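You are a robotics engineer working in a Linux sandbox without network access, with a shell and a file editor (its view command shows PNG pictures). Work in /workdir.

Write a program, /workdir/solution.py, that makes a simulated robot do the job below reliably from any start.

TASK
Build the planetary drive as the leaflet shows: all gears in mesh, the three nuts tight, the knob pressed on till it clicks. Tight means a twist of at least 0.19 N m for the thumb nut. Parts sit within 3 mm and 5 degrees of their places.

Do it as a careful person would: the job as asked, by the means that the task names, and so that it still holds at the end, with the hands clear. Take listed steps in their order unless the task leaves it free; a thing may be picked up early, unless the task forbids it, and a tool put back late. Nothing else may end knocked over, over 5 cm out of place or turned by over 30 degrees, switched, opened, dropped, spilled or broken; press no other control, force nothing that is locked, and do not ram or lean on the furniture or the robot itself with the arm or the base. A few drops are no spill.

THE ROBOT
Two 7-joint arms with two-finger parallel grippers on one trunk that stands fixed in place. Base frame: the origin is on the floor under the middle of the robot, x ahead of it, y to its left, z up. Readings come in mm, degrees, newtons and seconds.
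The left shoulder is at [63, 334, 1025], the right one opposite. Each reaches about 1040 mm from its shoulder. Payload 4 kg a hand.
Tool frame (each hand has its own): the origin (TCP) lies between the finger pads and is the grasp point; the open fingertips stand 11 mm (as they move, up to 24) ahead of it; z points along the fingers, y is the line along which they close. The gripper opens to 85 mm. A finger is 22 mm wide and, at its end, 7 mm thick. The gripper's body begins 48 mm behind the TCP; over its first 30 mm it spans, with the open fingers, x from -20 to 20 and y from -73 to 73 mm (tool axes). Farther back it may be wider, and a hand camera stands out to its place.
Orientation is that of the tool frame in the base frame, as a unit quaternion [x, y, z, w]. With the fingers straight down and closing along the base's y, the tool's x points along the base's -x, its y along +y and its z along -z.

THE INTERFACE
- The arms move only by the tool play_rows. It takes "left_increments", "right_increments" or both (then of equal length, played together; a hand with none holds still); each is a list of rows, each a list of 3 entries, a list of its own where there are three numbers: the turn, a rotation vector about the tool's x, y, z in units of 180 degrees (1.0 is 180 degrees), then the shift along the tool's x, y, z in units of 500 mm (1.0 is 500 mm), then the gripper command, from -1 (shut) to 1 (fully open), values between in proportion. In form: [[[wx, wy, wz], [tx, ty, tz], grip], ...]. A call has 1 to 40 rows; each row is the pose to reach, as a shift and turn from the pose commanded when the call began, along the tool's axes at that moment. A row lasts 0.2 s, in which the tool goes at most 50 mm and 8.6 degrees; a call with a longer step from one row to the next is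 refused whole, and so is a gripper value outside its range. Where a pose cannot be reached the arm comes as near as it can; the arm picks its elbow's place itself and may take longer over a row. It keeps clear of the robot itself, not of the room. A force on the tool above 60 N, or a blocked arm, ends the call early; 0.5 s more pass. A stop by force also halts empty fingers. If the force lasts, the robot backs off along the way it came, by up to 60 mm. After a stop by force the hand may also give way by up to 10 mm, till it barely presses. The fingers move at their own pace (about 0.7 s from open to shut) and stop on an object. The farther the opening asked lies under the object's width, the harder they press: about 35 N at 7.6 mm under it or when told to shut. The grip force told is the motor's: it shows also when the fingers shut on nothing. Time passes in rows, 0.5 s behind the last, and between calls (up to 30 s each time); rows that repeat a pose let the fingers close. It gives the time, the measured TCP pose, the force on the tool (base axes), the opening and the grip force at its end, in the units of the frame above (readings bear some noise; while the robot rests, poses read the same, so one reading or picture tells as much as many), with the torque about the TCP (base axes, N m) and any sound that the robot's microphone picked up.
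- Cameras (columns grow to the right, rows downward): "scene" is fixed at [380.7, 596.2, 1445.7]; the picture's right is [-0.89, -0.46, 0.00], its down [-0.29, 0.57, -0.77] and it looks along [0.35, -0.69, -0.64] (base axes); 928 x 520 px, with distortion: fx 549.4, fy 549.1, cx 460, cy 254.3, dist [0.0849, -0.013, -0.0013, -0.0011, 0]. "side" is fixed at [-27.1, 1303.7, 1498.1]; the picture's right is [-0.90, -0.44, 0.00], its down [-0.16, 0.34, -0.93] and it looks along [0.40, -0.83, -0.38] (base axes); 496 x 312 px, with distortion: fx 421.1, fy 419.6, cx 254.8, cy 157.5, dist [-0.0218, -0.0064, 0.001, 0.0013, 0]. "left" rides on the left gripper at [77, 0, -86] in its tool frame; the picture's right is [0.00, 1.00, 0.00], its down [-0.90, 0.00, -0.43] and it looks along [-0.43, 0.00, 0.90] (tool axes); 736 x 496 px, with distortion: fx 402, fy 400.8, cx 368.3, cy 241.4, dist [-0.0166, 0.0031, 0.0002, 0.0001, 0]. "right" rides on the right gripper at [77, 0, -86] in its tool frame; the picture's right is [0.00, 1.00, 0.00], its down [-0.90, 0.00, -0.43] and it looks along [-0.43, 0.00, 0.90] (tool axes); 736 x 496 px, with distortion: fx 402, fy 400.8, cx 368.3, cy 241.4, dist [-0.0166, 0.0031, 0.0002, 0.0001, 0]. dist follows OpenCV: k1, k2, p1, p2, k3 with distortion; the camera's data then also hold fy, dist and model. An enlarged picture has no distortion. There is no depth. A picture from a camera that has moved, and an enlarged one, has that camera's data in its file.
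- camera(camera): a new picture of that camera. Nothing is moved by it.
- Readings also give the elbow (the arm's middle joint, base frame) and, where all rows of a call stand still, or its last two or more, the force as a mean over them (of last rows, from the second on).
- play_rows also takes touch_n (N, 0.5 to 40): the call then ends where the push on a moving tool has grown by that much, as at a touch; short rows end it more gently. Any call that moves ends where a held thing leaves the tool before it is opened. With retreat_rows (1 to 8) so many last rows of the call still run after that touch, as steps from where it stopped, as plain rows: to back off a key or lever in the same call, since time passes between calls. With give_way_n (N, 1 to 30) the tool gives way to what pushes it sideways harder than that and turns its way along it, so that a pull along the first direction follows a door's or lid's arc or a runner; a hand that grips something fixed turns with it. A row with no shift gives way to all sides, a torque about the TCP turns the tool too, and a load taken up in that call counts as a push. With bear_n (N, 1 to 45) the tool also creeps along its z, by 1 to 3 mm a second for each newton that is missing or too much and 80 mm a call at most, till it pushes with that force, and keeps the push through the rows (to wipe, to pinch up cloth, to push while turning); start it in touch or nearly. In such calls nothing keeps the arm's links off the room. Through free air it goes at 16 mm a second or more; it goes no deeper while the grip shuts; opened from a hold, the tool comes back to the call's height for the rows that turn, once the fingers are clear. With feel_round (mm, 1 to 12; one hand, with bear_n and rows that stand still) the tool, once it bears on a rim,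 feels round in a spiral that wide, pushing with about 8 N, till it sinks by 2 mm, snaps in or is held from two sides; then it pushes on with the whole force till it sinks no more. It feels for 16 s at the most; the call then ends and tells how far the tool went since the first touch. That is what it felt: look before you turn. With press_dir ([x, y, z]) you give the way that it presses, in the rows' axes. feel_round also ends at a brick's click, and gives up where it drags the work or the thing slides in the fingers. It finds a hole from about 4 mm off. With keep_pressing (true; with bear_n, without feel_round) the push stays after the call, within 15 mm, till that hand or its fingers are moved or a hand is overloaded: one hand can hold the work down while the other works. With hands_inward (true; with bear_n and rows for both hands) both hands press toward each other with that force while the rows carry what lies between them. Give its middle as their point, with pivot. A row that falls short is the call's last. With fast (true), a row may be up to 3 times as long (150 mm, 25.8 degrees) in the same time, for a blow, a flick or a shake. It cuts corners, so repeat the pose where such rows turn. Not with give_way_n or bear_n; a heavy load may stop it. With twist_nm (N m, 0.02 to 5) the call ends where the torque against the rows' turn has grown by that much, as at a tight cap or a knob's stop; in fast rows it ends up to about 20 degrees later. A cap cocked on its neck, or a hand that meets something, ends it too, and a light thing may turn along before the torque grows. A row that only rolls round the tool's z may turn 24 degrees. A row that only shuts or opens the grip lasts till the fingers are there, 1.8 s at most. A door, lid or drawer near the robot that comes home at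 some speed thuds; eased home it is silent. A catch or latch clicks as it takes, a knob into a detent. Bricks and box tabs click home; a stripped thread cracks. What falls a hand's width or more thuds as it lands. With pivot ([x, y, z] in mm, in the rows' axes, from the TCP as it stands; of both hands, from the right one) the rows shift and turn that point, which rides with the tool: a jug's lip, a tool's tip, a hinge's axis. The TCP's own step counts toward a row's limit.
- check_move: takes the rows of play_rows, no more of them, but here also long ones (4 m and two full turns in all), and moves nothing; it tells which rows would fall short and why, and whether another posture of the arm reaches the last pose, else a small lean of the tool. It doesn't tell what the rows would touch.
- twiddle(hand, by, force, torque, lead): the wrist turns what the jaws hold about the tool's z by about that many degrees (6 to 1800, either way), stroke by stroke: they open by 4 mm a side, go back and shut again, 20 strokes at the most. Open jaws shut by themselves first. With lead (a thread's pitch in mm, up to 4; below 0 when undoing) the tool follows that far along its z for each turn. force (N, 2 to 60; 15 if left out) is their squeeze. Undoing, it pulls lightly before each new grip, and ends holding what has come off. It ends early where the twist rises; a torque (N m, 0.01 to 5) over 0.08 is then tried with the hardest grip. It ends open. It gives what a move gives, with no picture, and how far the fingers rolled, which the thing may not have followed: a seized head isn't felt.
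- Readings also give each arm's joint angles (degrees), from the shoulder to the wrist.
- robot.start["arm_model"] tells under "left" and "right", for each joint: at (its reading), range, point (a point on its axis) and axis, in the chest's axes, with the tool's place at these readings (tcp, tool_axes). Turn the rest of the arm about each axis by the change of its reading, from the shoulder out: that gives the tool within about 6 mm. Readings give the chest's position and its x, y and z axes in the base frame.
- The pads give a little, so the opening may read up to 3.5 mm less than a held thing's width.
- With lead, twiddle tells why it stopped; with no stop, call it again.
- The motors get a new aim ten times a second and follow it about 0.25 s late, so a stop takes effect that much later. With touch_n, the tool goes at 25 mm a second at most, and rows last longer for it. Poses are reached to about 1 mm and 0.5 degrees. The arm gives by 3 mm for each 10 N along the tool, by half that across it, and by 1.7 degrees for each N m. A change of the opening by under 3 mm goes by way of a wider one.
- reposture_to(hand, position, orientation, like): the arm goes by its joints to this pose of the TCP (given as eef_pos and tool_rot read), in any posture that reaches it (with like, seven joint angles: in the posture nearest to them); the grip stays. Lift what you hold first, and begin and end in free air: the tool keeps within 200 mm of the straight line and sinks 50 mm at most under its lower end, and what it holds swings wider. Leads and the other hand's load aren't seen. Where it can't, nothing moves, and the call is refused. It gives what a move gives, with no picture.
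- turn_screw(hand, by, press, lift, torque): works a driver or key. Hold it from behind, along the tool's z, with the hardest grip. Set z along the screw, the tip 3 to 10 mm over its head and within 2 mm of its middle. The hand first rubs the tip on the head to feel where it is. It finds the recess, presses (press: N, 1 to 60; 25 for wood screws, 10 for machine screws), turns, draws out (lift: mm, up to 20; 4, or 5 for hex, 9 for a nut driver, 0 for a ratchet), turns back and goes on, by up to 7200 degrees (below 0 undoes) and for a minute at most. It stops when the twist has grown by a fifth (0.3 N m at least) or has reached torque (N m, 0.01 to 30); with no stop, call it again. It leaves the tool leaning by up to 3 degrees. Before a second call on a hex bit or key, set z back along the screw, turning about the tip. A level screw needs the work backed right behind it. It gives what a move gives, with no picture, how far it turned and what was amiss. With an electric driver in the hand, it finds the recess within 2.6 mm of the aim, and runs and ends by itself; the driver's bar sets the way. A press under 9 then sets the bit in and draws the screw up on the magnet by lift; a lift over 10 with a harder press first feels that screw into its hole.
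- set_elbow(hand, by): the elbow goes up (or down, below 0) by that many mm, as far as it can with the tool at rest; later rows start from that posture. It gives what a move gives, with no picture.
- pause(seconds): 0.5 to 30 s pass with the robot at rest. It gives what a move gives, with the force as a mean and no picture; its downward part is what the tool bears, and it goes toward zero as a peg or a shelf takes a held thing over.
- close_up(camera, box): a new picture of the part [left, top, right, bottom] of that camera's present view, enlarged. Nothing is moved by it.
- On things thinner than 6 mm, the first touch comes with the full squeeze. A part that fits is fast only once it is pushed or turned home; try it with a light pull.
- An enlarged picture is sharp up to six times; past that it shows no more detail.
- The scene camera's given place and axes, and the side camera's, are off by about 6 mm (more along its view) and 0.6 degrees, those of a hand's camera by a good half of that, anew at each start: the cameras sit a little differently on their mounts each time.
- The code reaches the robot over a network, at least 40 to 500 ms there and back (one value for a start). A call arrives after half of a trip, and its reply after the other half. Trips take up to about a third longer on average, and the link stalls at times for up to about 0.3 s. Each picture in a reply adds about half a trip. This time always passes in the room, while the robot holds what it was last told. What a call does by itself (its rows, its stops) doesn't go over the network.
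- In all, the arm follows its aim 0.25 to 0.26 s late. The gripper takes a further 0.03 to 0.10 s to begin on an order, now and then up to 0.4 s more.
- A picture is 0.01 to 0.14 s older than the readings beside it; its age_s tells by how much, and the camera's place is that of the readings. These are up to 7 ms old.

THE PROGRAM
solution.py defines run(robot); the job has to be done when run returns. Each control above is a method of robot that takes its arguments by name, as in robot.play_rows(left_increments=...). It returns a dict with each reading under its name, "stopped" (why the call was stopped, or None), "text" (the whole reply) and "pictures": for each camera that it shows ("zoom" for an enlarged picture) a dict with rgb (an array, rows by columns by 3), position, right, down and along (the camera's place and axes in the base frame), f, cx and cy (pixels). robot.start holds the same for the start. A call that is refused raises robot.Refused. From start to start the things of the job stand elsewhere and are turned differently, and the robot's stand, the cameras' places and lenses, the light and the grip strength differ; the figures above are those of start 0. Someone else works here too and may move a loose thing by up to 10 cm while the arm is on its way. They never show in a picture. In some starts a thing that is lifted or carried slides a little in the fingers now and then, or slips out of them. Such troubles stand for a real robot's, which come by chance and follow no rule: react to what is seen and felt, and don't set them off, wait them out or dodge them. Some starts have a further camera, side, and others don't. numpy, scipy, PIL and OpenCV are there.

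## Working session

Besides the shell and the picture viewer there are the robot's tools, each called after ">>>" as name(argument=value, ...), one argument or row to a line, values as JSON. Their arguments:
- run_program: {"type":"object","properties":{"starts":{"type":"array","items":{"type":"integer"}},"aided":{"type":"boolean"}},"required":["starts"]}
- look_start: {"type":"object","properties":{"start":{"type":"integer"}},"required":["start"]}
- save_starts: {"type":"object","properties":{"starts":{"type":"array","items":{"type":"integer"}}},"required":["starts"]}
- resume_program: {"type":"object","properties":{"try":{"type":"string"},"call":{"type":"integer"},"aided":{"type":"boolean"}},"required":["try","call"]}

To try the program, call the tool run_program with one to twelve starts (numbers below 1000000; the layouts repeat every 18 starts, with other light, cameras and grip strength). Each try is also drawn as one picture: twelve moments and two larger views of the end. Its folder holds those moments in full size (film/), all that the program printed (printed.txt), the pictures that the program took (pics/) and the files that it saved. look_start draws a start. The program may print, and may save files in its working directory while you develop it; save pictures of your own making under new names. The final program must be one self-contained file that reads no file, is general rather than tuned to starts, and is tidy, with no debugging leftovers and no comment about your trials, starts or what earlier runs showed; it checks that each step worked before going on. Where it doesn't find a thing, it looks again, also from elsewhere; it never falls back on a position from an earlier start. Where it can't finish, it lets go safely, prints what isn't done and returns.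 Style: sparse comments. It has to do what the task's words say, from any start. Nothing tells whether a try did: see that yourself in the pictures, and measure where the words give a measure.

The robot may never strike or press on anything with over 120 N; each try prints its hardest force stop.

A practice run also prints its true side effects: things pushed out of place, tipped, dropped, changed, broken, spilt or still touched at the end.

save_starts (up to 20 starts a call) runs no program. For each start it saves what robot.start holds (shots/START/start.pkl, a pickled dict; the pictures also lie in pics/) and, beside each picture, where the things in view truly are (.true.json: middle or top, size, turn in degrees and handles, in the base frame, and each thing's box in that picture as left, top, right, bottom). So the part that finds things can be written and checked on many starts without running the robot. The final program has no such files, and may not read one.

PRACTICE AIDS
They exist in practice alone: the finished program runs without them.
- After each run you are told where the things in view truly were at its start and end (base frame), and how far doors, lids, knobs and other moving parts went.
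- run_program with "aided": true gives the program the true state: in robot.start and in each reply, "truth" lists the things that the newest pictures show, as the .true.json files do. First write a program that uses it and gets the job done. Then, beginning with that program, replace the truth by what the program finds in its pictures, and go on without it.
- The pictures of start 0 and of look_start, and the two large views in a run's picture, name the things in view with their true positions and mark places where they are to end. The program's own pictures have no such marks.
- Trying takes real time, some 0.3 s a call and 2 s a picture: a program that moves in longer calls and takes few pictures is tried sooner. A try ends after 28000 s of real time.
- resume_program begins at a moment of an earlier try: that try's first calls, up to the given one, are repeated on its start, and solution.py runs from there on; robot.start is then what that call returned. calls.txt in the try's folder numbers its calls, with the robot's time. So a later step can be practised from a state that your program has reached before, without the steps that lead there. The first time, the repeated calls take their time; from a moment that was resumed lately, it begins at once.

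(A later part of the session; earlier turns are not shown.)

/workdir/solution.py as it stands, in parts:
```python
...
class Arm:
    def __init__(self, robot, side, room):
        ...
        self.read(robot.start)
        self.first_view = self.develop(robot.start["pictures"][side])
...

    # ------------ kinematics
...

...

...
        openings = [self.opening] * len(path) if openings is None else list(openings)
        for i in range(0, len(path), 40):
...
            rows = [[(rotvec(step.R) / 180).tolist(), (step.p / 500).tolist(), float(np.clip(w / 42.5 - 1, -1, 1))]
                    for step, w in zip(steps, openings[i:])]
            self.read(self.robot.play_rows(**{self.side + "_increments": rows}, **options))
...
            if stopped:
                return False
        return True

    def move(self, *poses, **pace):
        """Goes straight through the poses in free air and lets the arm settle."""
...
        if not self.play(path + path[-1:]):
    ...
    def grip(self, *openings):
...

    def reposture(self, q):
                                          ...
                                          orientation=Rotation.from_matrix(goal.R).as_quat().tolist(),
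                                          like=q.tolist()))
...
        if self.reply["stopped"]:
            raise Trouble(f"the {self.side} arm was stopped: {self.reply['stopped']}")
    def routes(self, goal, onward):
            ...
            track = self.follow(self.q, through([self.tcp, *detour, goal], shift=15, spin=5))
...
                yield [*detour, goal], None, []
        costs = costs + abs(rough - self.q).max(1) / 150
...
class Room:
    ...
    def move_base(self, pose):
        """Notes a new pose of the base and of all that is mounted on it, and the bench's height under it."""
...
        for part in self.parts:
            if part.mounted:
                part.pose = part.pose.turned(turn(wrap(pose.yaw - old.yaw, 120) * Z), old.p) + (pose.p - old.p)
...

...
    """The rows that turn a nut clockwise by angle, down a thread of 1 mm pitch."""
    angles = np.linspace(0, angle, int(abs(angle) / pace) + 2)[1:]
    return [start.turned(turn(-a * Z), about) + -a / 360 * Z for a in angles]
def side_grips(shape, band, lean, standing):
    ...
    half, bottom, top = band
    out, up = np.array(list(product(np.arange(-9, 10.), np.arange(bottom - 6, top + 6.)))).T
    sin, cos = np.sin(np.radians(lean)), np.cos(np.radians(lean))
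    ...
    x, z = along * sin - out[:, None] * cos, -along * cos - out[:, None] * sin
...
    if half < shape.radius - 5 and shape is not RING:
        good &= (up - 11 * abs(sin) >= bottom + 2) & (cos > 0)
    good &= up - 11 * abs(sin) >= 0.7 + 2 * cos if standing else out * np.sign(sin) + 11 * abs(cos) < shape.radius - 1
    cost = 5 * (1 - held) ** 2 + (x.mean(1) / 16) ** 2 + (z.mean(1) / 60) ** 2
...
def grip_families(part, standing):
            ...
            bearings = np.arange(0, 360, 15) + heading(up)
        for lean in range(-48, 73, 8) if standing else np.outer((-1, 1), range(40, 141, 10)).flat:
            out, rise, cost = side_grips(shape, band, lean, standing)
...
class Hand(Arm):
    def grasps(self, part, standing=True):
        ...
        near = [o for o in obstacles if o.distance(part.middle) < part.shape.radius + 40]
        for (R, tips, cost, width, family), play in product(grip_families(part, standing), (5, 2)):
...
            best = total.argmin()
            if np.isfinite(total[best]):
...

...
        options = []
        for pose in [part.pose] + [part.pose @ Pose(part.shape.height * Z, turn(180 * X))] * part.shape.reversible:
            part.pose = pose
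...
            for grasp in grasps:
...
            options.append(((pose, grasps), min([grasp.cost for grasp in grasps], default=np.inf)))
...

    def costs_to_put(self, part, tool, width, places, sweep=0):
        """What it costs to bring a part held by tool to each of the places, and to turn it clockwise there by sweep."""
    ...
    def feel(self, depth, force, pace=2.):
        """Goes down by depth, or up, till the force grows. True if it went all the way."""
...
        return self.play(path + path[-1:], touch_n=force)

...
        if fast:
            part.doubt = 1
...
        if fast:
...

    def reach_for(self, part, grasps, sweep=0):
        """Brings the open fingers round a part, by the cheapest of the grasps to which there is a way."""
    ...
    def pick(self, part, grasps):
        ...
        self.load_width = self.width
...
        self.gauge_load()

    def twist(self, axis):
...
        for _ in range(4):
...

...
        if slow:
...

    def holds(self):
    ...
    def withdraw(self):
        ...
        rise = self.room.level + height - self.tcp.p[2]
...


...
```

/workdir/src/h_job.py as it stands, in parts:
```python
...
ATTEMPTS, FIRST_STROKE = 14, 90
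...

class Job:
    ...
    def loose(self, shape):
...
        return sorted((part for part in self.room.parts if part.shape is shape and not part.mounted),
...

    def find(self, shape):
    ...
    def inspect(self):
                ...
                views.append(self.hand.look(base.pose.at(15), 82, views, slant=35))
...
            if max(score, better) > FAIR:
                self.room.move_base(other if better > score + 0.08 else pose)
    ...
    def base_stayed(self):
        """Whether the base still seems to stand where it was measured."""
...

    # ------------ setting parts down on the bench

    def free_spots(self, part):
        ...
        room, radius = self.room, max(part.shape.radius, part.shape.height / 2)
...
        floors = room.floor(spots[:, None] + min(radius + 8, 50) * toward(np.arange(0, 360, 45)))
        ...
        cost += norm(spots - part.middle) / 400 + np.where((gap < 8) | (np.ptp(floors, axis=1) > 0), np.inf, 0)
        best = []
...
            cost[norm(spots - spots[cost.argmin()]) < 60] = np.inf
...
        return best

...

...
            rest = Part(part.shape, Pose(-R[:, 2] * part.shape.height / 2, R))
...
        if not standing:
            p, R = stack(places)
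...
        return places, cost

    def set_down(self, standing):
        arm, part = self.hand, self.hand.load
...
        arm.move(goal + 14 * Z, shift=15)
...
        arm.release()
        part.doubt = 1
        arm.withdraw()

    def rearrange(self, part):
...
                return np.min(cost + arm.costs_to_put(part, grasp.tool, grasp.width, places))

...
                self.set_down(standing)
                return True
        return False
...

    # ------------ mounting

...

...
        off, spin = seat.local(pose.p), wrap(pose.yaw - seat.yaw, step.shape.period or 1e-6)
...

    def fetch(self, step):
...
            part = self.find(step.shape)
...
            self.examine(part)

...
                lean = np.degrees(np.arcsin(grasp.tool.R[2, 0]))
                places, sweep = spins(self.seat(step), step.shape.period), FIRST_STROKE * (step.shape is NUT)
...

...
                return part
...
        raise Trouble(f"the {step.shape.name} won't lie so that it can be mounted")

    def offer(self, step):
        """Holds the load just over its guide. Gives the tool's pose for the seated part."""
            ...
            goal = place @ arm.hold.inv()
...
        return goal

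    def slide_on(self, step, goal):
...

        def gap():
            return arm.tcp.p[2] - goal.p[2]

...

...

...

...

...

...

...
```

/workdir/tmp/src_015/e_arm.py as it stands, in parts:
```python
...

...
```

```bash
cd /workdir && cat dev/sub.py && grep -h -A16 "STEP 8 " runs/015*/trace.txt | grep seated | cut -c1-80; cp -r src tmp/src_015 && cat > tmp/ed1.py <<'E'
exec(open('/workdir/dev/sub.py').read())
sub('arm',
('''        self.first_view = self.develop(robot.start["pictures"][side])
''','''        self.first_view = self.develop(robot.start["pictures"][side])
        self.aim, self.sureness = self.tcp, 3
'''),
('''    def play(self, path, start=None, openings=None, **options):
        """Plays poses as rows, reckoned from start: the pose that the arm was last told."""
        start = start or self.tcp
        openings = [self.opening] * len(path) if openings is None else list(openings)
        for i in range(0, len(path), 40):
            steps = [start.inv() @ pose for pose in path[i:i + 40]]
''','''    def arrived(self, aim, stopped):
        """Keeps track of the commanded pose, from which rows count; the arm rests a little off it."""
        lag = self.tcp.p - aim.p
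        free = norm(self.force) < 2
        self.sureness = 1 if stopped or free and norm(lag) > 3 else min(self.sureness + free, 8)
        self.aim = Pose(aim.p + lag * (stopped or free) / self.sureness, self.tcp.R)

    def play(self, path, openings=None, **options):
        """Plays poses as rows. False if the arm was stopped."""
        openings = [self.opening] * len(path) if openings is None else list(openings)
        for i in range(0, len(path), 40):
            steps = [self.aim.inv() @ pose for pose in path[i:i + 40]]
'''),
('''            start, self.opening = start @ steps[-1], openings[i + len(rows) - 1]
            if self.reply["stopped"] or "out of reach" in self.reply["text"]:
                return False
''','''            stopped = bool(self.reply["stopped"]) or "out of reach" in self.reply["text"]
            self.opening = openings[i + len(rows) - 1]
            self.arrived(self.aim @ steps[-1], stopped or "bear_n" in options)
            if stopped:
                return False
'''),
('path = through([self.tcp, *poses], **pace)','path = through([self.aim, *poses], **pace)'),
('self.play([self.tcp] * len(openings), openings=openings)','self.play([self.aim] * len(openings), openings)'),
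('''                                          like=q.tolist()))
''','''                                          like=q.tolist()))
        self.arrived(goal, True)
'''),
('''            if track and self.strain(track[-1]) < costs.min() + 1.5 and clear(track, 12) and fit_for_sequel(track[-1]):
''','''            steady = track and min(abs(q[5]) for q in track) > 14 and self.strain(track[-1]) < costs.min() + 1.5
            if steady and clear(track, 12) and fit_for_sequel(track[-1]):
'''))
sub('survey',
('''        old = self.base.pose
        for part in self.parts:
''','''        old, rise = self.base.pose, (pose.p[2] - PLATE_HEIGHT - self.level) * Z
        self.bench += rise
        for box in self.furniture + self.boards:
            box.pose += rise
        for part in self.parts:
'''),
('"""Notes a new pose of the base and of all that is mounted on it."""','"""Notes a new pose of the base and of all that is mounted on it, and the bench\'s height under it."""'))
sub('grasp',
('''def helix(start, about, angle):''','''def helix(start, about, angle, pace=ROW_TURN):'''),
('int(abs(angle) / ROW_TURN) + 2','int(abs(angle) / pace) + 2'),
('np.arange(-9, 10, 1.5), np.arange(bottom - 6, top + 6, 1.)','np.arange(-9, 10.), np.arange(bottom - 6, top + 6.)'),
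('''    held = np.clip(np.minimum(10.5 - abs(x), -z) / 3, 0, 1).mean(1)
    good = held * (top - bottom) > 4
''','''    held = np.clip(np.minimum(11 - abs(x), 0.7 - z) / 3.7, 0, 1).mean(1)
    good = held * (top - bottom) > 2.5
'''),
('up - 11 * abs(sin) >= 2.5 if standing else out * np.sign(sin) + 11 * abs(cos) < shape.radius - 1.5',
 'up - 11 * abs(sin) >= 0.7 + 2 * cos if standing else out * np.sign(sin) + 11 * abs(cos) < shape.radius - 1'),
('range(-48, 65, 8)','range(-48, 73, 8)'),
('''product(grip_families(part, standing), (5, 2.5)):
            corners = np.array(list(product((-11, 11), np.outer((-1, 1), (width / 2, width / 2 + play + 7)).flat, [0])))
            gap = clearance(near, part.pose.world(tips[:, None] + corners @ R.T))
            total = np.where(gap < 1.2, np.inf, cost + 1.5 * np.exp(1.2 - gap)) + (5 - play) / 3
''','''product(grip_families(part, standing), (5, 2)):
            sides = np.outer((-1, 1), (width / 2, width / 2 + play + 7)).ravel()
            edges = np.array([*product((-11, -4, 4, 11), sides, [0]), *product((-11, 11), sides, [-8])])
            gap = clearance(near, part.pose.world(tips[:, None] + edges @ R.T))
            total = np.where(gap < 1, np.inf, cost + 1.5 * np.exp(1.2 - gap)) + (5 - play) / 3
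'''),
('path = line(self.tcp, self.tcp + -depth * Z, shift=pace)','path = line(self.aim, self.aim + -depth * Z, shift=pace)'),
('''    def align(self, goal, tolerance):
        for _ in range(4):
            if norm(self.tcp.p - goal.p) > tolerance or norm(rotvec(goal.R @ self.tcp.R.T)) > 0.4:
                self.move(goal, shift=12, spin=5)

''','''    def lift(self, height):
        """Goes straight up, but leaves a load behind that proves to be fast."""
        part, top = self.load, self.aim + height * Z
        fast = part and not any(self.feel(-10, 5) for _ in range(2)) and self.holds()
        if fast:
            part.doubt = 1
            self.release()
        clear = self.aim + np.clip(top.p[2] - self.aim.p[2], 0, 20) * Z
        self.play(line(self.aim, clear, shift=7) + line(clear, top, shift=18) + [top])
        if fast:
            raise Trouble(f"the {part.shape.name} doesn't come away")

'''),
('''        self.align(goal, 1.1)
        self.goal = goal
''',''),
('''        self.move(self.tcp + HOVER * Z, shift=12)
        self.gauge_load()

    def twist(self, axis):
        """The torque (N m) against a clockwise turn about an upright axis."""
        return self.moment[2] + np.cross(self.tcp.p - axis, self.force)[2] / 1000
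''','''        self.lift(HOVER)
        self.gauge_load()

    def twist(self, axis):
        """The torque (N m) against a clockwise turn about an upright axis, as a mean of some readings."""
        readings = []
        for _ in range(4):
            self.read(self.robot.pause(seconds=0.5))
            readings.append(self.moment[2] + np.cross(self.tcp.p - axis, self.force)[2] / 1000)
        return np.mean(readings)

    def stroke(self, nut, seat, sweep, twist, slow=False):
        """Grips a nut, turns it toward its seat, lets go and turns back. True if it resisted with that twist."""
        start, wide, axis = self.aim, self.opening, nut.pose.p
        self.grip(wide - 7, 0, 0, 0)
        if slow:
            twist = max(twist - self.twist(axis), 0.06)
        path = helix(start, axis, sweep, 1.5 if slow else ROW_TURN)
        self.play(path + path[-1:], twist_nm=twist)
        resisted = "torque" in str(self.reply["stopped"])
        turned = norm(rotvec(self.aim.R @ start.R.T))
        sink = -np.clip(axis[2] - seat.p[2], 0, turned / 360) * Z
        start, nut.pose, self.opening = start + sink, nut.pose + sink, wide
        if not self.play([self.aim] * 3 + helix(start, axis, turned)[-2::-1] + [start] * 2):
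            raise Trouble("the hand was stopped at the thumb nut")
        return resisted
'''),
('''        if rise > 0:
            self.play(line(self.tcp, self.tcp + min(rise, 20) * Z, shift=6)
                      + line(self.tcp + min(rise, 20) * Z, self.tcp + rise * Z, shift=20))
''','''        if rise > 10:
            self.lift(rise)
'''),
('''    def costs_to_put(''','''    def choose(self, part, onward, standing):
        """A pose of the part (some have two alike) and its grasps, each with the cost of what is to follow."""
        options = []
        for pose in [part.pose] + [part.pose @ Pose(part.shape.height * Z, turn(180 * X))] * part.shape.reversible:
            part.pose = pose
            grasps = self.grasps(part, standing)
            for grasp in grasps:
                grasp.cost += onward(self, grasp)
            options.append(((pose, grasps), min([grasp.cost for grasp in grasps], default=np.inf)))
        (part.pose, grasps), _ = min(options, key=second)
        return [grasp for grasp in grasps if np.isfinite(grasp.cost)]

    def costs_to_put('''),
('"""A pose of the part (some have two alike) and its grasps, each with the cost of what is to follow."""','"""The grasps that allow what is to follow. Of a reversible part, the better end counts as its top."""'))
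s=open('/workdir/src/h_job.py').read()
def between(a,b): i=s.index(a); return s[i:s.index(b,i)]
sub('job',
('SNUG, TWISTS = 0.18, (0.28, 0.26, 0.235)','SNUG, TWISTS = 0.16, (0.3, 0.27, 0.24, 0.22, 0.22)'),
('''        return sorted((part for part in self.room.parts if part.shape is shape and not part.mounted),
                      key=lambda part: part.doubt)
''','''        """The parts of a kind yet to be mounted: first any that lie on the base, then the surest."""
        return sorted((part for part in self.room.parts if part.shape is shape and not part.mounted),
                      key=lambda part: (part.middle[2] < self.room.base.pose.p[2], part.doubt))
'''),
(between('            screened = self.room.screened(views, base)','            if max(score, better) > FAIR'),
'''            guess, free, screened = base.pose, UPRIGHT, self.room.screened(views, base)
            for step, part in self.seated.items():
                if step.shape is COVER:   # it tells the height better than what it leaves in sight
                    pose, score = fit(COVER, part.pose, self.room.screened(views, part), free=UPRIGHT)
                    guess, free = guess + (score > 0.55) * (pose.p - self.seat(step).p) * Z, FLAT
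            pose, score = fit(BASE, guess, screened, (3, 2, 1.2, 0.7, 0.4, 0.25), free)
            other, better = best_turn(BASE, pose, screened, free)
'''),
(between('        mark = next((part for','\n    # ------------ setting'),
'''        view, shifts = self.hand.picture(), []
        for part in [self.room.base, *self.seated.values()]:
            pose, score = fit(part.shape, part.pose, self.room.screened([view], part), (2, 1.2, 0.7, 0.5), (0, 1))
            if score > 0.5:
                shifts.append(pose.p - part.pose.p)
        return bool(shifts) and norm(np.median(shifts, 0)) < 1.2
'''),
('(radius + 45, 120)','(radius + 65, 120)'),
(between('    def rests(','    # ------------ mounting'),
'''    def rests(self, arm, part, tool, spots, standing):
        """Poses in which a part held by tool can be let go, and their costs.

        A small part may lean a little, for it rights itself. A lying one should be easy to stand up."""
        side, poses, extra = unit(-tool.axis * [1, 1, 0]), [], []
        leaning = [unit(Z + 0.2 * side)] * bool(part.shape.radius < 15 and tool.tilt < 135)
        for i, up in enumerate([Z] + leaning if standing else [side]):
            R = swing(up, Z)
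            rest = Part(part.shape, Pose(-R[:, 2] * part.shape.height / 2, R))
            poses += [rest.pose.turned(turn(a * Z), np.zeros(3)) + -rest.foot * Z for a in range(0, 360, SPIN_STEP)]
            extra += [0.5 * i] * (360 // SPIN_STEP)
        places = [pose + spot for spot, _ in spots for pose in poses]
        cost = np.add.outer([cost for _, cost in spots], extra).ravel()
        if not standing:
            p, R = stack(places)
            R = stance(heading(R[:, :, 2]), -25)
            cost += np.minimum(arm.effort(p - 30 * R[:, :, 2], R, 36, arm.obstacles(part), 0), 6)
        return places, cost

    def set_down(self, standing):
        arm, part = self.hand, self.hand.load
        places, cost = self.rests(arm, part, arm.hold.inv(), self.free_spots(part), standing)
        goal = arm.carry(places + [place + 6 * Z for place in places], 45, np.r_[cost, cost + 3]) @ arm.hold.inv()
        arm.move(goal + 14 * Z, shift=15)
        arm.feel(26, 2.5, 1.5)
        arm.release()
        part.doubt = 1
        arm.withdraw()

    def rearrange(self, part):
        """Leaves a part on a free spot, standing if possible. False if it can't be grasped."""
        spots = self.free_spots(part)
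        for standing in (True, False)[:1 + (part.pose.tilt > 30)]:
            def onward(arm, grasp):
                places, cost = self.rests(arm, part, grasp.tool, spots, standing)
                return np.min(cost + arm.costs_to_put(part, grasp.tool, grasp.width, places))

            if self.pick(part, onward, standing):
                self.set_down(standing)
                return True
        return False

    def make_room(self, part):
        """Measures a neighbour of the part more closely, or else moves one away."""
        near = [other for other in self.room.parts
                if other is not part and not other.mounted and other.distance(part.middle) < part.shape.radius + 40]
        for other in sorted(near, key=lambda other: (not other.doubt, other.distance(part.middle))):
            if other.doubt:
                return self.examine(other)
            if self.rearrange(other):
                return
        raise Trouble(f"the fingers have no room at the {part.shape.name}")

    def pick(self, part, onward, standing=True):
        """Picks a part up with the nearest arm that has a grasp for it. False if none has."""
        for arm in self.nearest(part.middle):
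            grasps = arm.choose(part, onward, standing)
            if grasps and arm is not self.hand:
                self.use(arm)
                self.examine(part)
                grasps = arm.choose(part, onward, standing)
            if grasps:
                arm.pick(part, grasps)
                return True
        return False

'''),
('''        for _ in range(5):
            if np.isfinite(cost.min()):
                yield spots[cost.argmin()], cost.min()
                cost[norm(spots - spots[cost.argmin()]) < 60] = np.inf
''','''        best = []
        while np.isfinite(cost.min()) and len(best) < 5:
            best.append((spots[cost.argmin()], cost.min()))
            cost[norm(spots - spots[cost.argmin()]) < 60] = np.inf
        if not best:
            raise Trouble(f"the bench has no room for the {part.shape.name}")
        return best
'''),
(between('    def fetch(','    def offer('),
'''    def sits(self, step, pose):
        seat = self.seat(step)
        off, spin = seat.local(pose.p), wrap(pose.yaw - seat.yaw, step.shape.period or 1e-6)
        highest = step.travel + 1 if step.shape is NUT else 2
        return pose.tilt < 4 and norm(off[:2]) < 2 and -2 < off[2] < highest and abs(spin) < 4

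    def fetch(self, step):
        """Gives a part for this step, held so that it can be mounted unless it is in its place already."""
        for _ in range(6):
            part = self.find(step.shape)
            self.use(self.nearest(part.middle)[0])
            self.examine(part)

            def onward(arm, grasp):
                lean = np.degrees(np.arcsin(grasp.tool.R[2, 0]))
                places, sweep = spins(self.seat(step), step.shape.period), FIRST_STROKE * (step.shape is NUT)
                return arm.costs_to_put(part, grasp.tool, grasp.width, places, sweep).min() + ((lean - 18) / 18) ** 2

            if self.sits(step, part.pose) or part.pose.tilt < 60 and self.pick(part, onward):
                return part
            if not self.rearrange(part):
                self.make_room(part)
        raise Trouble(f"the {step.shape.name} won't lie so that it can be mounted")

'''),
('            arm.align(goal + (step.travel + 3) * Z, 1)\n','            arm.move(goal + (step.travel + 3) * Z, shift=5, spin=4)\n'),
(between('        entry = goal + (step.travel + 3) * Z','    def start_nut'),
'''
        def gap():
            return arm.tcp.p[2] - goal.p[2]

        mouth = goal + (step.travel - 4) * Z
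        arm.play(line(arm.aim, mouth, shift=1) + line(mouth, goal + -2 * Z, shift=2), touch_n=4)
        for force, radius in ((5, 1.4), (7, 2.1), (10, 2.8)):
            if gap() > 1:
                arm.play(line(arm.aim, goal + -2 * Z, shift=1.5), touch_n=force if gap() < step.travel - 3 else 4)
            if gap() < 2.5:
                break
            middle, most = goal + gap() * Z, np.degrees(1.6 / step.shape.radius)
            path = [middle.turned(turn(most * np.sin(t / 3) * Z), arm.load.pose.p) + radius * t / 28 * toward(50. * t)
                    for t in range(29)]
            arm.play(path + [middle] * 2, bear_n=3, press_dir=(-arm.aim.R[2]).tolist())
        return gap() < 2.5 and norm((arm.tcp.p - goal.p)[:2]) < 3

'''),
('''        arm.play(line(goal + (step.travel + 3) * Z, goal, shift=0.8), touch_n=3)''','''        arm.play(line(arm.aim, goal, shift=0.8), touch_n=3)'''),
('return not arm.feel(4, 2.5, 0.6) and arm.holds()','return not arm.feel(-7, 2.5, 0.7) and arm.holds()'),
('''        arm.play(line(goal + (step.travel + 3) * Z, goal, shift=1), touch_n=3)
        for force in (6, 12, 20, 30):
            arm.feel(arm.tcp.p[2] - goal.p[2] + force / 2, force, 1)
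            if "snap" in arm.heard or "click" in arm.heard:
                return True
''','''        arm.play(line(arm.aim, goal, shift=1), touch_n=3)
        for force in (6, 9, 13, 20, 30):
            arm.play(line(arm.aim, goal + -force / 2 * Z, shift=1), touch_n=force)
            if "snap" in arm.heard or "click" in arm.heard:
                arm.feel(8, 7, 1)
                return True
'''),
(between('        views, seat = self.inspect(), self.seat(step)','    def take_nut'),
'''        views = self.room.screened(self.inspect(), part)
        pose, score = fit(step.shape, part.pose, views, free=UPRIGHT)
        if score < 0.5:
            pose, score = max((pose, score + 0.05), locate(step.shape, part.pose, views), key=second)
        if score < 0.3 or not self.sits(step, pose):
            part.mounted, part.doubt = False, 1
            raise Trouble(f"the {step.shape.name} doesn't sit right")
        part.pose, self.seated[step] = pose, part

    def put_on(self, step):
        arm, part = self.hand, self.hand.load
        insert = {NUT: self.start_nut, KNOB: self.press_knob}.get(step.shape, self.slide_on)
        for _ in range(3):
            if insert(step, self.offer(step)):
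                arm.release()
                part.pose = part.pose.levelled()
                return arm.withdraw()
            arm.withdraw()
            self.inspect()
        raise Trouble(f"the {step.shape.name} won't go on")

    def mount(self, step):
        part = self.fetch(step)
        if self.hand.load:
            self.put_on(step)
        self.confirm(step, part)

'''),
(between('    def pull_up(','        views, seat = self.room.screened(self.inspect(), nut)'),
'''    def tighten(self, step):
        """Runs a nut down stroke by stroke and pulls it tight."""
        nut = self.seated[step]
        sweep = self.take_nut(nut)
        arm, seat = self.hand, self.seat(step)
        for _ in range(int((nut.pose.p[2] - seat.p[2] + 2) * 360 / sweep)):
            if arm.stroke(nut, seat, sweep, SNUG):
                break
        tight = any(arm.stroke(nut, seat, 54, twist, slow=True) for twist in TWISTS)
        arm.withdraw()
'''),
('(cost + abs(out) / 20).argmin()','(cost + abs(out - lean / 6) / 20).argmin()'))
E
python3 tmp/ed1.py && sh build.sh && python3 -c "import ast;ast.parse(open('solution.py').read())"
```

```text
def sub(f,*pairs):
    import glob
    f=glob.glob('/workdir/src/*'+f+'.py')[0] if '/' not in f else f
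    s=open(f).read()
    for a,b in pairs:
        assert s.count(a)==1,(f,a,s.count(a))
        s=s.replace(a,b)
    open(f,'w').write(s)
542 c327   seated [0.39 0.58 0.71] 0.05 0.81
537 c337   seated [0.31 0.28 0.79] -0.3 0.8
636 c372   seated [-0.16 -1.01  0.72] 0.29 0.79
545 c324   seated [-1.04 -0.4   0.94] -0.2 0.83
702 c333   seated [0.87 0.17 0.86] 0.12 0.74
1893 solution.py
```

```bash
cd /workdir && wc -l src/*.py dev/*.py && cat src/h_job.py
```

```text
   109 src/a_geometry.py
   122 src/b_shapes.py
   189 src/c_vision.py
   131 src/d_room.py
    65 src/d_zlocate.py
   351 src/e_arm.py
   250 src/f_survey.py
   242 src/g_grasp.py
   434 src/h_job.py
    48 dev/an1.py
    14 dev/an10.py
     7 dev/an11.py
    24 dev/an12.py
    13 dev/an13.py
    13 dev/an14.py
     4 dev/an15.py
    14 dev/an16.py
    24 dev/an2.py
    11 dev/an3.py
    22 dev/an4.py
     3 dev/an5.py
    11 dev/an6.py
    19 dev/an7.py
    12 dev/an8.py
    20 dev/an9.py
    47 dev/common.py
    30 dev/e1.py
    29 dev/e2.py
    38 dev/e3.py
    11 dev/e4.py
    65 dev/e4lib.py
    34 dev/e5.py
    18 dev/e6.py
    47 dev/e7.py
    35 dev/e8.py
    22 dev/fake.py
    46 dev/kin0.py
    15 dev/layouts.py
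    56 dev/lib0.py
     6 dev/mkstate.py
     1 dev/model15.py
    13 dev/mont.py
     1 dev/state.py
     8 dev/sub.py
    96 dev/trace.py
     5 dev/truth.py
    28 dev/x1.py
    48 dev/x2.py
    29 dev/x3.py
    34 dev/x4.py
    20 dev/x5.py
    15 dev/x5h.py
  2949 total
# ---------------------------------------------------------------- the job

@dataclass(frozen=True, eq=False)
class Step:
    shape: Shape
    place: np.ndarray   # of the part's foot, in the base's frame
    travel: float       # from where it meets its guide down to its seat


STEPS = ([Step(BUSH, stud, 29) for stud in STUDS] + [Step(PLANET, stud, 16) for stud in STUDS]
         + [Step(SUN, 0 * Z, 15), Step(RING, 0 * Z, 15), Step(COVER, 16.3 * Z, 18.5)]
         + [Step(NUT, stud + 21 * Z, 8) for stud in STUDS] + [Step(KNOB, 34.5 * Z, 8.5)])
OVERVIEW = ((100, 130), (400, 120), (230, 200), (100, 400), (100, 650), (400, 760), (150, 860))
ATTEMPTS, FIRST_STROKE = 14, 90
SNUG, TWISTS = 0.16, (0.3, 0.27, 0.24, 0.22, 0.22)   # N m; the later twists are for fingers that slip before the first


class Job:
    def __init__(self, robot):
        self.robot, self.room = robot, Room()
        self.arms = left, right = [Hand(robot, side, self.room) for side in ("left", "right")]
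        left.other, right.other = right, left
        self.hands = []      # the arms that reach the work
        self.hand = None     # the one at work; it has measured the base
        self.seated, self.done = {}, []

    # ------------ finding things

    def prepare(self):
        self.room.sketch(View(self.robot.camera(camera="scene")["pictures"]["scene"]))
        middles = {arm: self.room.bench.world([270, y, 30]) for arm, y in zip(self.arms, (530, 410))}
        self.hands = [arm for arm in self.arms if norm(middles[arm] - arm.shoulder) < 900]
        views = []
        for arm in self.hands:
            arm.other.park()
            views += arm.calibrate(middles[arm]) + self.overview(arm)
        self.take_stock(views)

    def nearest(self, point):
        return sorted(self.hands, key=lambda arm: norm(arm.shoulder - point) - 70 * (arm is self.hand))

    def overview(self, arm, shift=(0, 0)):
        points = [self.room.bench.world([*np.add(spot, shift), 0]) for spot in OVERVIEW]
        return [arm.overlook(point) for point in points if self.nearest(point)[0] is arm]

    def take_stock(self, views):
        self.room.find_base(views)
        self.room.furnish(views)
        self.room.parts = [part for part in self.room.parts if part.mounted]
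        self.room.spot_parts(views)

    def survey(self):
        """Looks the whole bench over again, from new places."""
        views, self.hand = [], None
        for arm in sorted(self.hands, key=lambda arm: arm.parked):
            arm.other.park()
            for shift in np.outer((-1, 1), 60 * toward(np.random.uniform(0, 180))[:2]):
                views += self.overview(arm, shift)
        self.take_stock(views)
        return views

    def look_round(self, point):
        return [self.hand.overlook(point + 75 * toward(self.room.bench.yaw + a)) for a in (60, 180, 300)]

    def loose(self, shape):
        """The parts of a kind yet to be mounted: first any that lie on the base, then the surest."""
        return sorted((part for part in self.room.parts if part.shape is shape and not part.mounted),
                      key=lambda part: (part.middle[2] < self.room.base.pose.p[2], part.doubt))

    def find(self, shape):
        if not self.loose(shape):
            views = self.survey()
            self.room.spot_on_base(views, shape)
        if not self.loose(shape):
            raise Trouble(f"no {shape.name} is in sight")
        return self.loose(shape)[0]

    def examine(self, part):
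        """Measures a part from close by."""
        views, radius = [], max(part.shape.radius, part.shape.height / 2) + 15
        for count in (1, 2, 3, 4):
            views.append(self.hand.look(part.middle, min(radius, 80), views))
            if count > 1:
                pose, score = locate(part.shape, part.pose, self.room.screened(views, part))
                if score > FAIR and (count > 2 or score > 0.45 and pose.tilt < 20):
                    part.pose, part.doubt = pose.levelled(part.shape.height / 2) if pose.tilt * radius < 80 else pose, 0
                    self.room.parts = [other for other in self.room.parts
                                       if not other.doubt or part.distance(other.middle) > min(other.shape.radius / 2, 6)]
                    return
                if score < 0.35 and count > 2:
                    break
        self.room.parts.remove(part)
        self.room.spot_parts(self.look_round(part.middle), part.middle)
        for again in self.loose(part.shape):
            if again.doubt and norm((again.middle - part.middle)[:2]) < 5:
                self.room.parts.remove(again)
        raise Trouble(f"no {part.shape.name} lies where one seemed to")

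    def inspect(self):
        """Measures the base afresh and gives the views of it."""
        base = self.room.base
        for _ in range(3):
            views = []
            for _ in range(2):
                views.append(self.hand.look(base.pose.at(15), 82, views, slant=35))
            guess, free, screened = base.pose, UPRIGHT, self.room.screened(views, base)
            for step, part in self.seated.items():
                if step.shape is COVER:   # it tells the height better than what it leaves in sight
                    pose, score = fit(COVER, part.pose, self.room.screened(views, part), free=UPRIGHT)
                    guess, free = guess + (score > 0.55) * (pose.p - self.seat(step).p) * Z, FLAT
            pose, score = fit(BASE, guess, screened, (3, 2, 1.2, 0.7, 0.4, 0.25), free)
            other, better = best_turn(BASE, pose, screened, free)
            if max(score, better) > FAIR:
                self.room.move_base(other if better > score + 0.08 else pose)
                return views
            self.room.find_base(self.look_round(base.pose.p))
        raise Trouble("the drive base can't be measured")

    def use(self, arm):
        if arm is not self.hand:
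            arm.other.park()
            self.hand = arm
            self.inspect()

    def base_stayed(self):
        """Whether the base still seems to stand where it was measured."""
        view, shifts = self.hand.picture(), []
        for part in [self.room.base, *self.seated.values()]:
            pose, score = fit(part.shape, part.pose, self.room.screened([view], part), (2, 1.2, 0.7, 0.5), (0, 1))
            if score > 0.5:
                shifts.append(pose.p - part.pose.p)
        return bool(shifts) and norm(np.median(shifts, 0)) < 1.2

    # ------------ setting parts down on the bench

    def free_spots(self, part):
        """Level places with room round them, and their costs."""
        room, radius = self.room, max(part.shape.radius, part.shape.height / 2)
        spots = grid(room.bench, (radius + 65, 120), (room.depth - 150, 800), 12).reshape(-1, 3)
        floors = room.floor(spots[:, None] + min(radius + 8, 50) * toward(np.arange(0, 360, 45)))
        spots[:, 2] = floors[:, 0]
        things = room.furniture + [other for other in room.parts if other is not part]
        gap = np.min([thing.distance(spots + 5 * Z) for thing in things], 0) - radius
        cost = 60 / np.clip(gap, 1, 90) + np.max([norm(spots - arm.shoulder) for arm in self.hands], 0) / 200
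        cost += norm(spots - part.middle) / 400 + np.where((gap < 8) | (np.ptp(floors, axis=1) > 0), np.inf, 0)
        best = []
        while np.isfinite(cost.min()) and len(best) < 5:
            best.append((spots[cost.argmin()], cost.min()))
            cost[norm(spots - spots[cost.argmin()]) < 60] = np.inf
        if not best:
            raise Trouble(f"the bench has no room for the {part.shape.name}")
        return best

    def rests(self, arm, part, tool, spots, standing):
        """Poses in which a part held by tool can be let go, and their costs.

        A small part may lean a little, for it rights itself. A lying one should be easy to stand up."""
        side, poses, extra = unit(-tool.axis * [1, 1, 0]), [], []
        leaning = [unit(Z + 0.2 * side)] * bool(part.shape.radius < 15 and tool.tilt < 135)
        for i, up in enumerate([Z] + leaning if standing else [side]):
            R = swing(up, Z)
            rest = Part(part.shape, Pose(-R[:, 2] * part.shape.height / 2, R))
            poses += [rest.pose.turned(turn(a * Z), np.zeros(3)) + -rest.foot * Z for a in range(0, 360, SPIN_STEP)]
            extra += [0.5 * i] * (360 // SPIN_STEP)
        places = [pose + spot for spot, _ in spots for pose in poses]
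        cost = np.add.outer([cost for _, cost in spots], extra).ravel()
        if not standing:
            p, R = stack(places)
            R = stance(heading(R[:, :, 2]), -25)
            cost += np.minimum(arm.effort(p - 30 * R[:, :, 2], R, 36, arm.obstacles(part), 0), 6)
        return places, cost

    def set_down(self, standing):
        arm, part = self.hand, self.hand.load
        places, cost = self.rests(arm, part, arm.hold.inv(), self.free_spots(part), standing)
        goal = arm.carry(places + [place + 6 * Z for place in places], 45, np.r_[cost, cost + 3]) @ arm.hold.inv()
        arm.move(goal + 14 * Z, shift=15)
        arm.feel(26, 2.5, 1.5)
        arm.release()
        part.doubt = 1
        arm.withdraw()

    def rearrange(self, part):
        """Leaves a part on a free spot, standing if possible. False if it can't be grasped."""
        spots = self.free_spots(part)
        for standing in (True, False)[:1 + (part.pose.tilt > 30)]:
            def onward(arm, grasp):
                places, cost = self.rests(arm, part, grasp.tool, spots, standing)
                return np.min(cost + arm.costs_to_put(part, grasp.tool, grasp.width, places))

            if self.pick(part, onward, standing):
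                self.set_down(standing)
                return True
        return False

    def make_room(self, part):
        """Measures a neighbour of the part more closely, or else moves one away."""
        near = [other for other in self.room.parts
                if other is not part and not other.mounted and other.distance(part.middle) < part.shape.radius + 40]
        for other in sorted(near, key=lambda other: (not other.doubt, other.distance(part.middle))):
            if other.doubt:
                return self.examine(other)
            if self.rearrange(other):
                return
        raise Trouble(f"the fingers have no room at the {part.shape.name}")

    def pick(self, part, onward, standing=True):
        """Picks a part up with the nearest arm that has a grasp for it. False if none has."""
        for arm in self.nearest(part.middle):
            grasps = arm.choose(part, onward, standing)
            if grasps and arm is not self.hand:
                self.use(arm)
                self.examine(part)
                grasps = arm.choose(part, onward, standing)
            if grasps:
                arm.pick(part, grasps)
                return True
        return False

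    # ------------ mounting

    def seat(self, step):
        """Where a part belongs; the sun and the ring are turned to mesh with the planets as they stand."""
        base, spin = self.room.base.pose, 0
        if step.shape in (SUN, RING):
            lag = np.mean([wrap(part.pose.yaw - base.yaw, PLANET.period) / PLANET.period
                           for part in self.seated.values() if part.shape is PLANET])
            spin = (-lag if step.shape is SUN else lag + 0.5) * step.shape.period
        return (base @ Pose(step.place)).spun(spin)

    def sits(self, step, pose):
        seat = self.seat(step)
        off, spin = seat.local(pose.p), wrap(pose.yaw - seat.yaw, step.shape.period or 1e-6)
        highest = step.travel + 1 if step.shape is NUT else 2
        return pose.tilt < 4 and norm(off[:2]) < 2 and -2 < off[2] < highest and abs(spin) < 4

    def fetch(self, step):
        """Gives a part for this step, held so that it can be mounted unless it is in its place already."""
        for _ in range(6):
            part = self.find(step.shape)
            self.use(self.nearest(part.middle)[0])
            self.examine(part)

            def onward(arm, grasp):
                lean = np.degrees(np.arcsin(grasp.tool.R[2, 0]))
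                places, sweep = spins(self.seat(step), step.shape.period), FIRST_STROKE * (step.shape is NUT)
                return arm.costs_to_put(part, grasp.tool, grasp.width, places, sweep).min() + ((lean - 18) / 18) ** 2

            if self.sits(step, part.pose) or part.pose.tilt < 60 and self.pick(part, onward):
                return part
            if not self.rearrange(part):
                self.make_room(part)
        raise Trouble(f"the {step.shape.name} won't lie so that it can be mounted")

    def offer(self, step):
        """Holds the load just over its guide. Gives the tool's pose for the seated part."""
        arm, sweep = self.hand, FIRST_STROKE * (step.shape is NUT)
        for doubtful in (True, False):
            rise = (SUN.height if len(self.seated) > 6 else STUD.height) + 14 - step.place[2]
            place = arm.carry(spins(self.seat(step), step.shape.period), rise, sweep=sweep)
            if not doubtful or self.base_stayed():
                break
            self.inspect()
        for _ in range(2):
            arm.gauge_load()
            goal = place @ arm.hold.inv()
            arm.move(goal + (step.travel + 3) * Z, shift=5, spin=4)
        return goal

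    def slide_on(self, step, goal):
        """Lets the load down to its seat, and jiggles it where it catches. True if it got there."""
        arm = self.hand

        def gap():
            return arm.tcp.p[2] - goal.p[2]

        mouth = goal + (step.travel - 4) * Z
        arm.play(line(arm.aim, mouth, shift=1) + line(mouth, goal + -2 * Z, shift=2), touch_n=4)
        for force, radius in ((5, 1.4), (7, 2.1), (10, 2.8)):
            if gap() > 1:
                arm.play(line(arm.aim, goal + -2 * Z, shift=1.5), touch_n=force if gap() < step.travel - 3 else 4)
            if gap() < 2.5:
                break
            middle, most = goal + gap() * Z, np.degrees(1.6 / step.shape.radius)
            path = [middle.turned(turn(most * np.sin(t / 3) * Z), arm.load.pose.p) + radius * t / 28 * toward(50. * t)
                    for t in range(29)]
            arm.play(path + [middle] * 2, bear_n=3, press_dir=(-arm.aim.R[2]).tolist())
        return gap() < 2.5 and norm((arm.tcp.p - goal.p)[:2]) < 3

    def start_nut(self, step, goal):
        """Turns a nut onto its thread. True if it withstands a light pull."""
        arm = self.hand
        arm.play(line(arm.aim, goal, shift=0.8), touch_n=3)
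        start = Pose(np.r_[goal.p[:2], arm.tcp.p[2] - 1], goal.R)
        path = helix(start, (goal @ arm.hold).p, FIRST_STROKE)
        arm.play(path + path[-1:], twist_nm=SNUG)
        return not arm.feel(-7, 2.5, 0.7) and arm.holds()

    def press_knob(self, step, goal):
        """Presses the knob onto the shaft. True once it has clicked."""
        arm = self.hand
        arm.heard = ""
        arm.play(line(arm.aim, goal, shift=1), touch_n=3)
        for force in (6, 9, 13, 20, 30):
            arm.play(line(arm.aim, goal + -force / 2 * Z, shift=1), touch_n=force)
            if "snap" in arm.heard or "click" in arm.heard:
                arm.feel(8, 7, 1)
                return True
            if force > 10 and arm.tcp.p[2] - goal.p[2] > step.travel - 1:
                break
        return False

    def confirm(self, step, part):
        """Checks from two sides that a part sits as it should, and notes how."""
        part.mounted = True
        views = self.room.screened(self.inspect(), part)
        pose, score = fit(step.shape, part.pose, views, free=UPRIGHT)
        if score < 0.5:
            pose, score = max((pose, score + 0.05), locate(step.shape, part.pose, views), key=second)
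        if score < 0.3 or not self.sits(step, pose):
            part.mounted, part.doubt = False, 1
            raise Trouble(f"the {step.shape.name} doesn't sit right")
        part.pose, self.seated[step] = pose, part

    def put_on(self, step):
        arm, part = self.hand, self.hand.load
        insert = {NUT: self.start_nut, KNOB: self.press_knob}.get(step.shape, self.slide_on)
        for _ in range(3):
            if insert(step, self.offer(step)):
                arm.release()
                part.pose = part.pose.levelled()
                return arm.withdraw()
            arm.withdraw()
            self.inspect()
        raise Trouble(f"the {step.shape.name} won't go on")

    def mount(self, step):
        part = self.fetch(step)
        if self.hand.load:
            self.put_on(step)
        self.confirm(step, part)

    def take_nut(self, nut):
        """Brings the fingers round a started nut, so that they can turn it far. Gives that sweep."""
        options, width = {}, 2 * NUT.radius
        for arm, lean, sweep in product(self.hands, range(0, 49, 8), (150, 120, 90, 60)):
            out, up, cost = side_grips(NUT, NUT.bands[0], lean, True)
            R, best = stance(0, lean), (cost + abs(out - lean / 6) / 20).argmin()
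            tool = Pose(out[best] * X + up[best] * Z - fingertip(width) * R[:, 2], R)
            costs = arm.costs_to_put(nut, tool, width + 2, spins(nut.pose), sweep)
            costs += cost[best] + 200 / sweep + lean / 40 + 0.3 * (arm is not self.hand)
            options.setdefault((arm, sweep), []).extend(
                Grasp(spin @ tool, width, width + 9, cost) for spin, cost in zip(spins(Pose(np.zeros(3))), costs))
        arm, sweep = min(options, key=lambda key: min(grasp.cost for grasp in options[key]))
        self.use(arm)
        arm.reach_for(nut, options[arm, sweep], sweep)
        return sweep

    def tighten(self, step):
        """Runs a nut down stroke by stroke and pulls it tight."""
        nut = self.seated[step]
        sweep = self.take_nut(nut)
        arm, seat = self.hand, self.seat(step)
        for _ in range(int((nut.pose.p[2] - seat.p[2] + 2) * 360 / sweep)):
            if arm.stroke(nut, seat, sweep, SNUG):
                break
        tight = any(arm.stroke(nut, seat, 54, twist, slow=True) for twist in TWISTS)
        arm.withdraw()
        views, seat = self.room.screened(self.inspect(), nut), self.seat(step)
        nut.pose, _ = max((fit(NUT, seat + rise * Z, views, free=UPRIGHT) for rise in range(8)), key=second)
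        if not tight or nut.pose.p[2] - seat.p[2] > 2:
            raise Trouble("the thumb nut is not tight")

    # ------------ the whole

    def recover(self):
        """After trouble: gets the hand free and clear, and looks for what it has lost."""
        arm = self.hand
        if arm:
            arm.read(self.robot.pause(seconds=2))
            lost = arm.load if arm.load and not arm.holds() else None
            if lost:
                self.room.parts.remove(lost)
                arm.load = None
            arm.withdraw()
            if arm.load:
                self.set_down(standing=arm.hold.axis[2] < -0.4)
            if lost:
                views = self.look_round(lost.middle * [1, 1, 0] + self.room.level * Z)
                self.room.spot_parts(views, lost.middle)
                if self.room.base.distance(lost.middle) < 80:
                    self.room.spot_on_base(views, lost.shape)

    def carry_out(self, step):
        if step not in self.seated:
            self.mount(step)
        if step.shape is NUT:
            self.tighten(step)
        self.done.append(step)

    def persist(self, task, *args):
        for attempt in range(ATTEMPTS):
            try:
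                if attempt:
                    self.recover()
                return task(*args)
            except (Trouble, self.robot.Refused) as trouble:
                print(f"Setback: {trouble}.")
        raise Trouble("too many setbacks")

    def build(self):
        self.persist(self.prepare)
        for step in STEPS:
            self.persist(self.carry_out, step)

    def finish(self):
        """Lets go of anything still held, on whatever is beneath it, and takes the hands clear."""
        for arm in self.hands:
            if arm.load:
                arm.feel(250, 3, 4)
                arm.release()
                arm.withdraw()
            arm.park()


def run(robot):
    job = Job(robot)
    for task in (job.build, job.finish):
        try:
            task()
        except (Trouble, robot.Refused) as trouble:
            print(f"Stopped: {trouble}.")
    left = [step.shape.name for step in STEPS if step not in job.done]
    print("Not done: " + ", ".join(left) + "." if left else "The planetary drive is built.")
```

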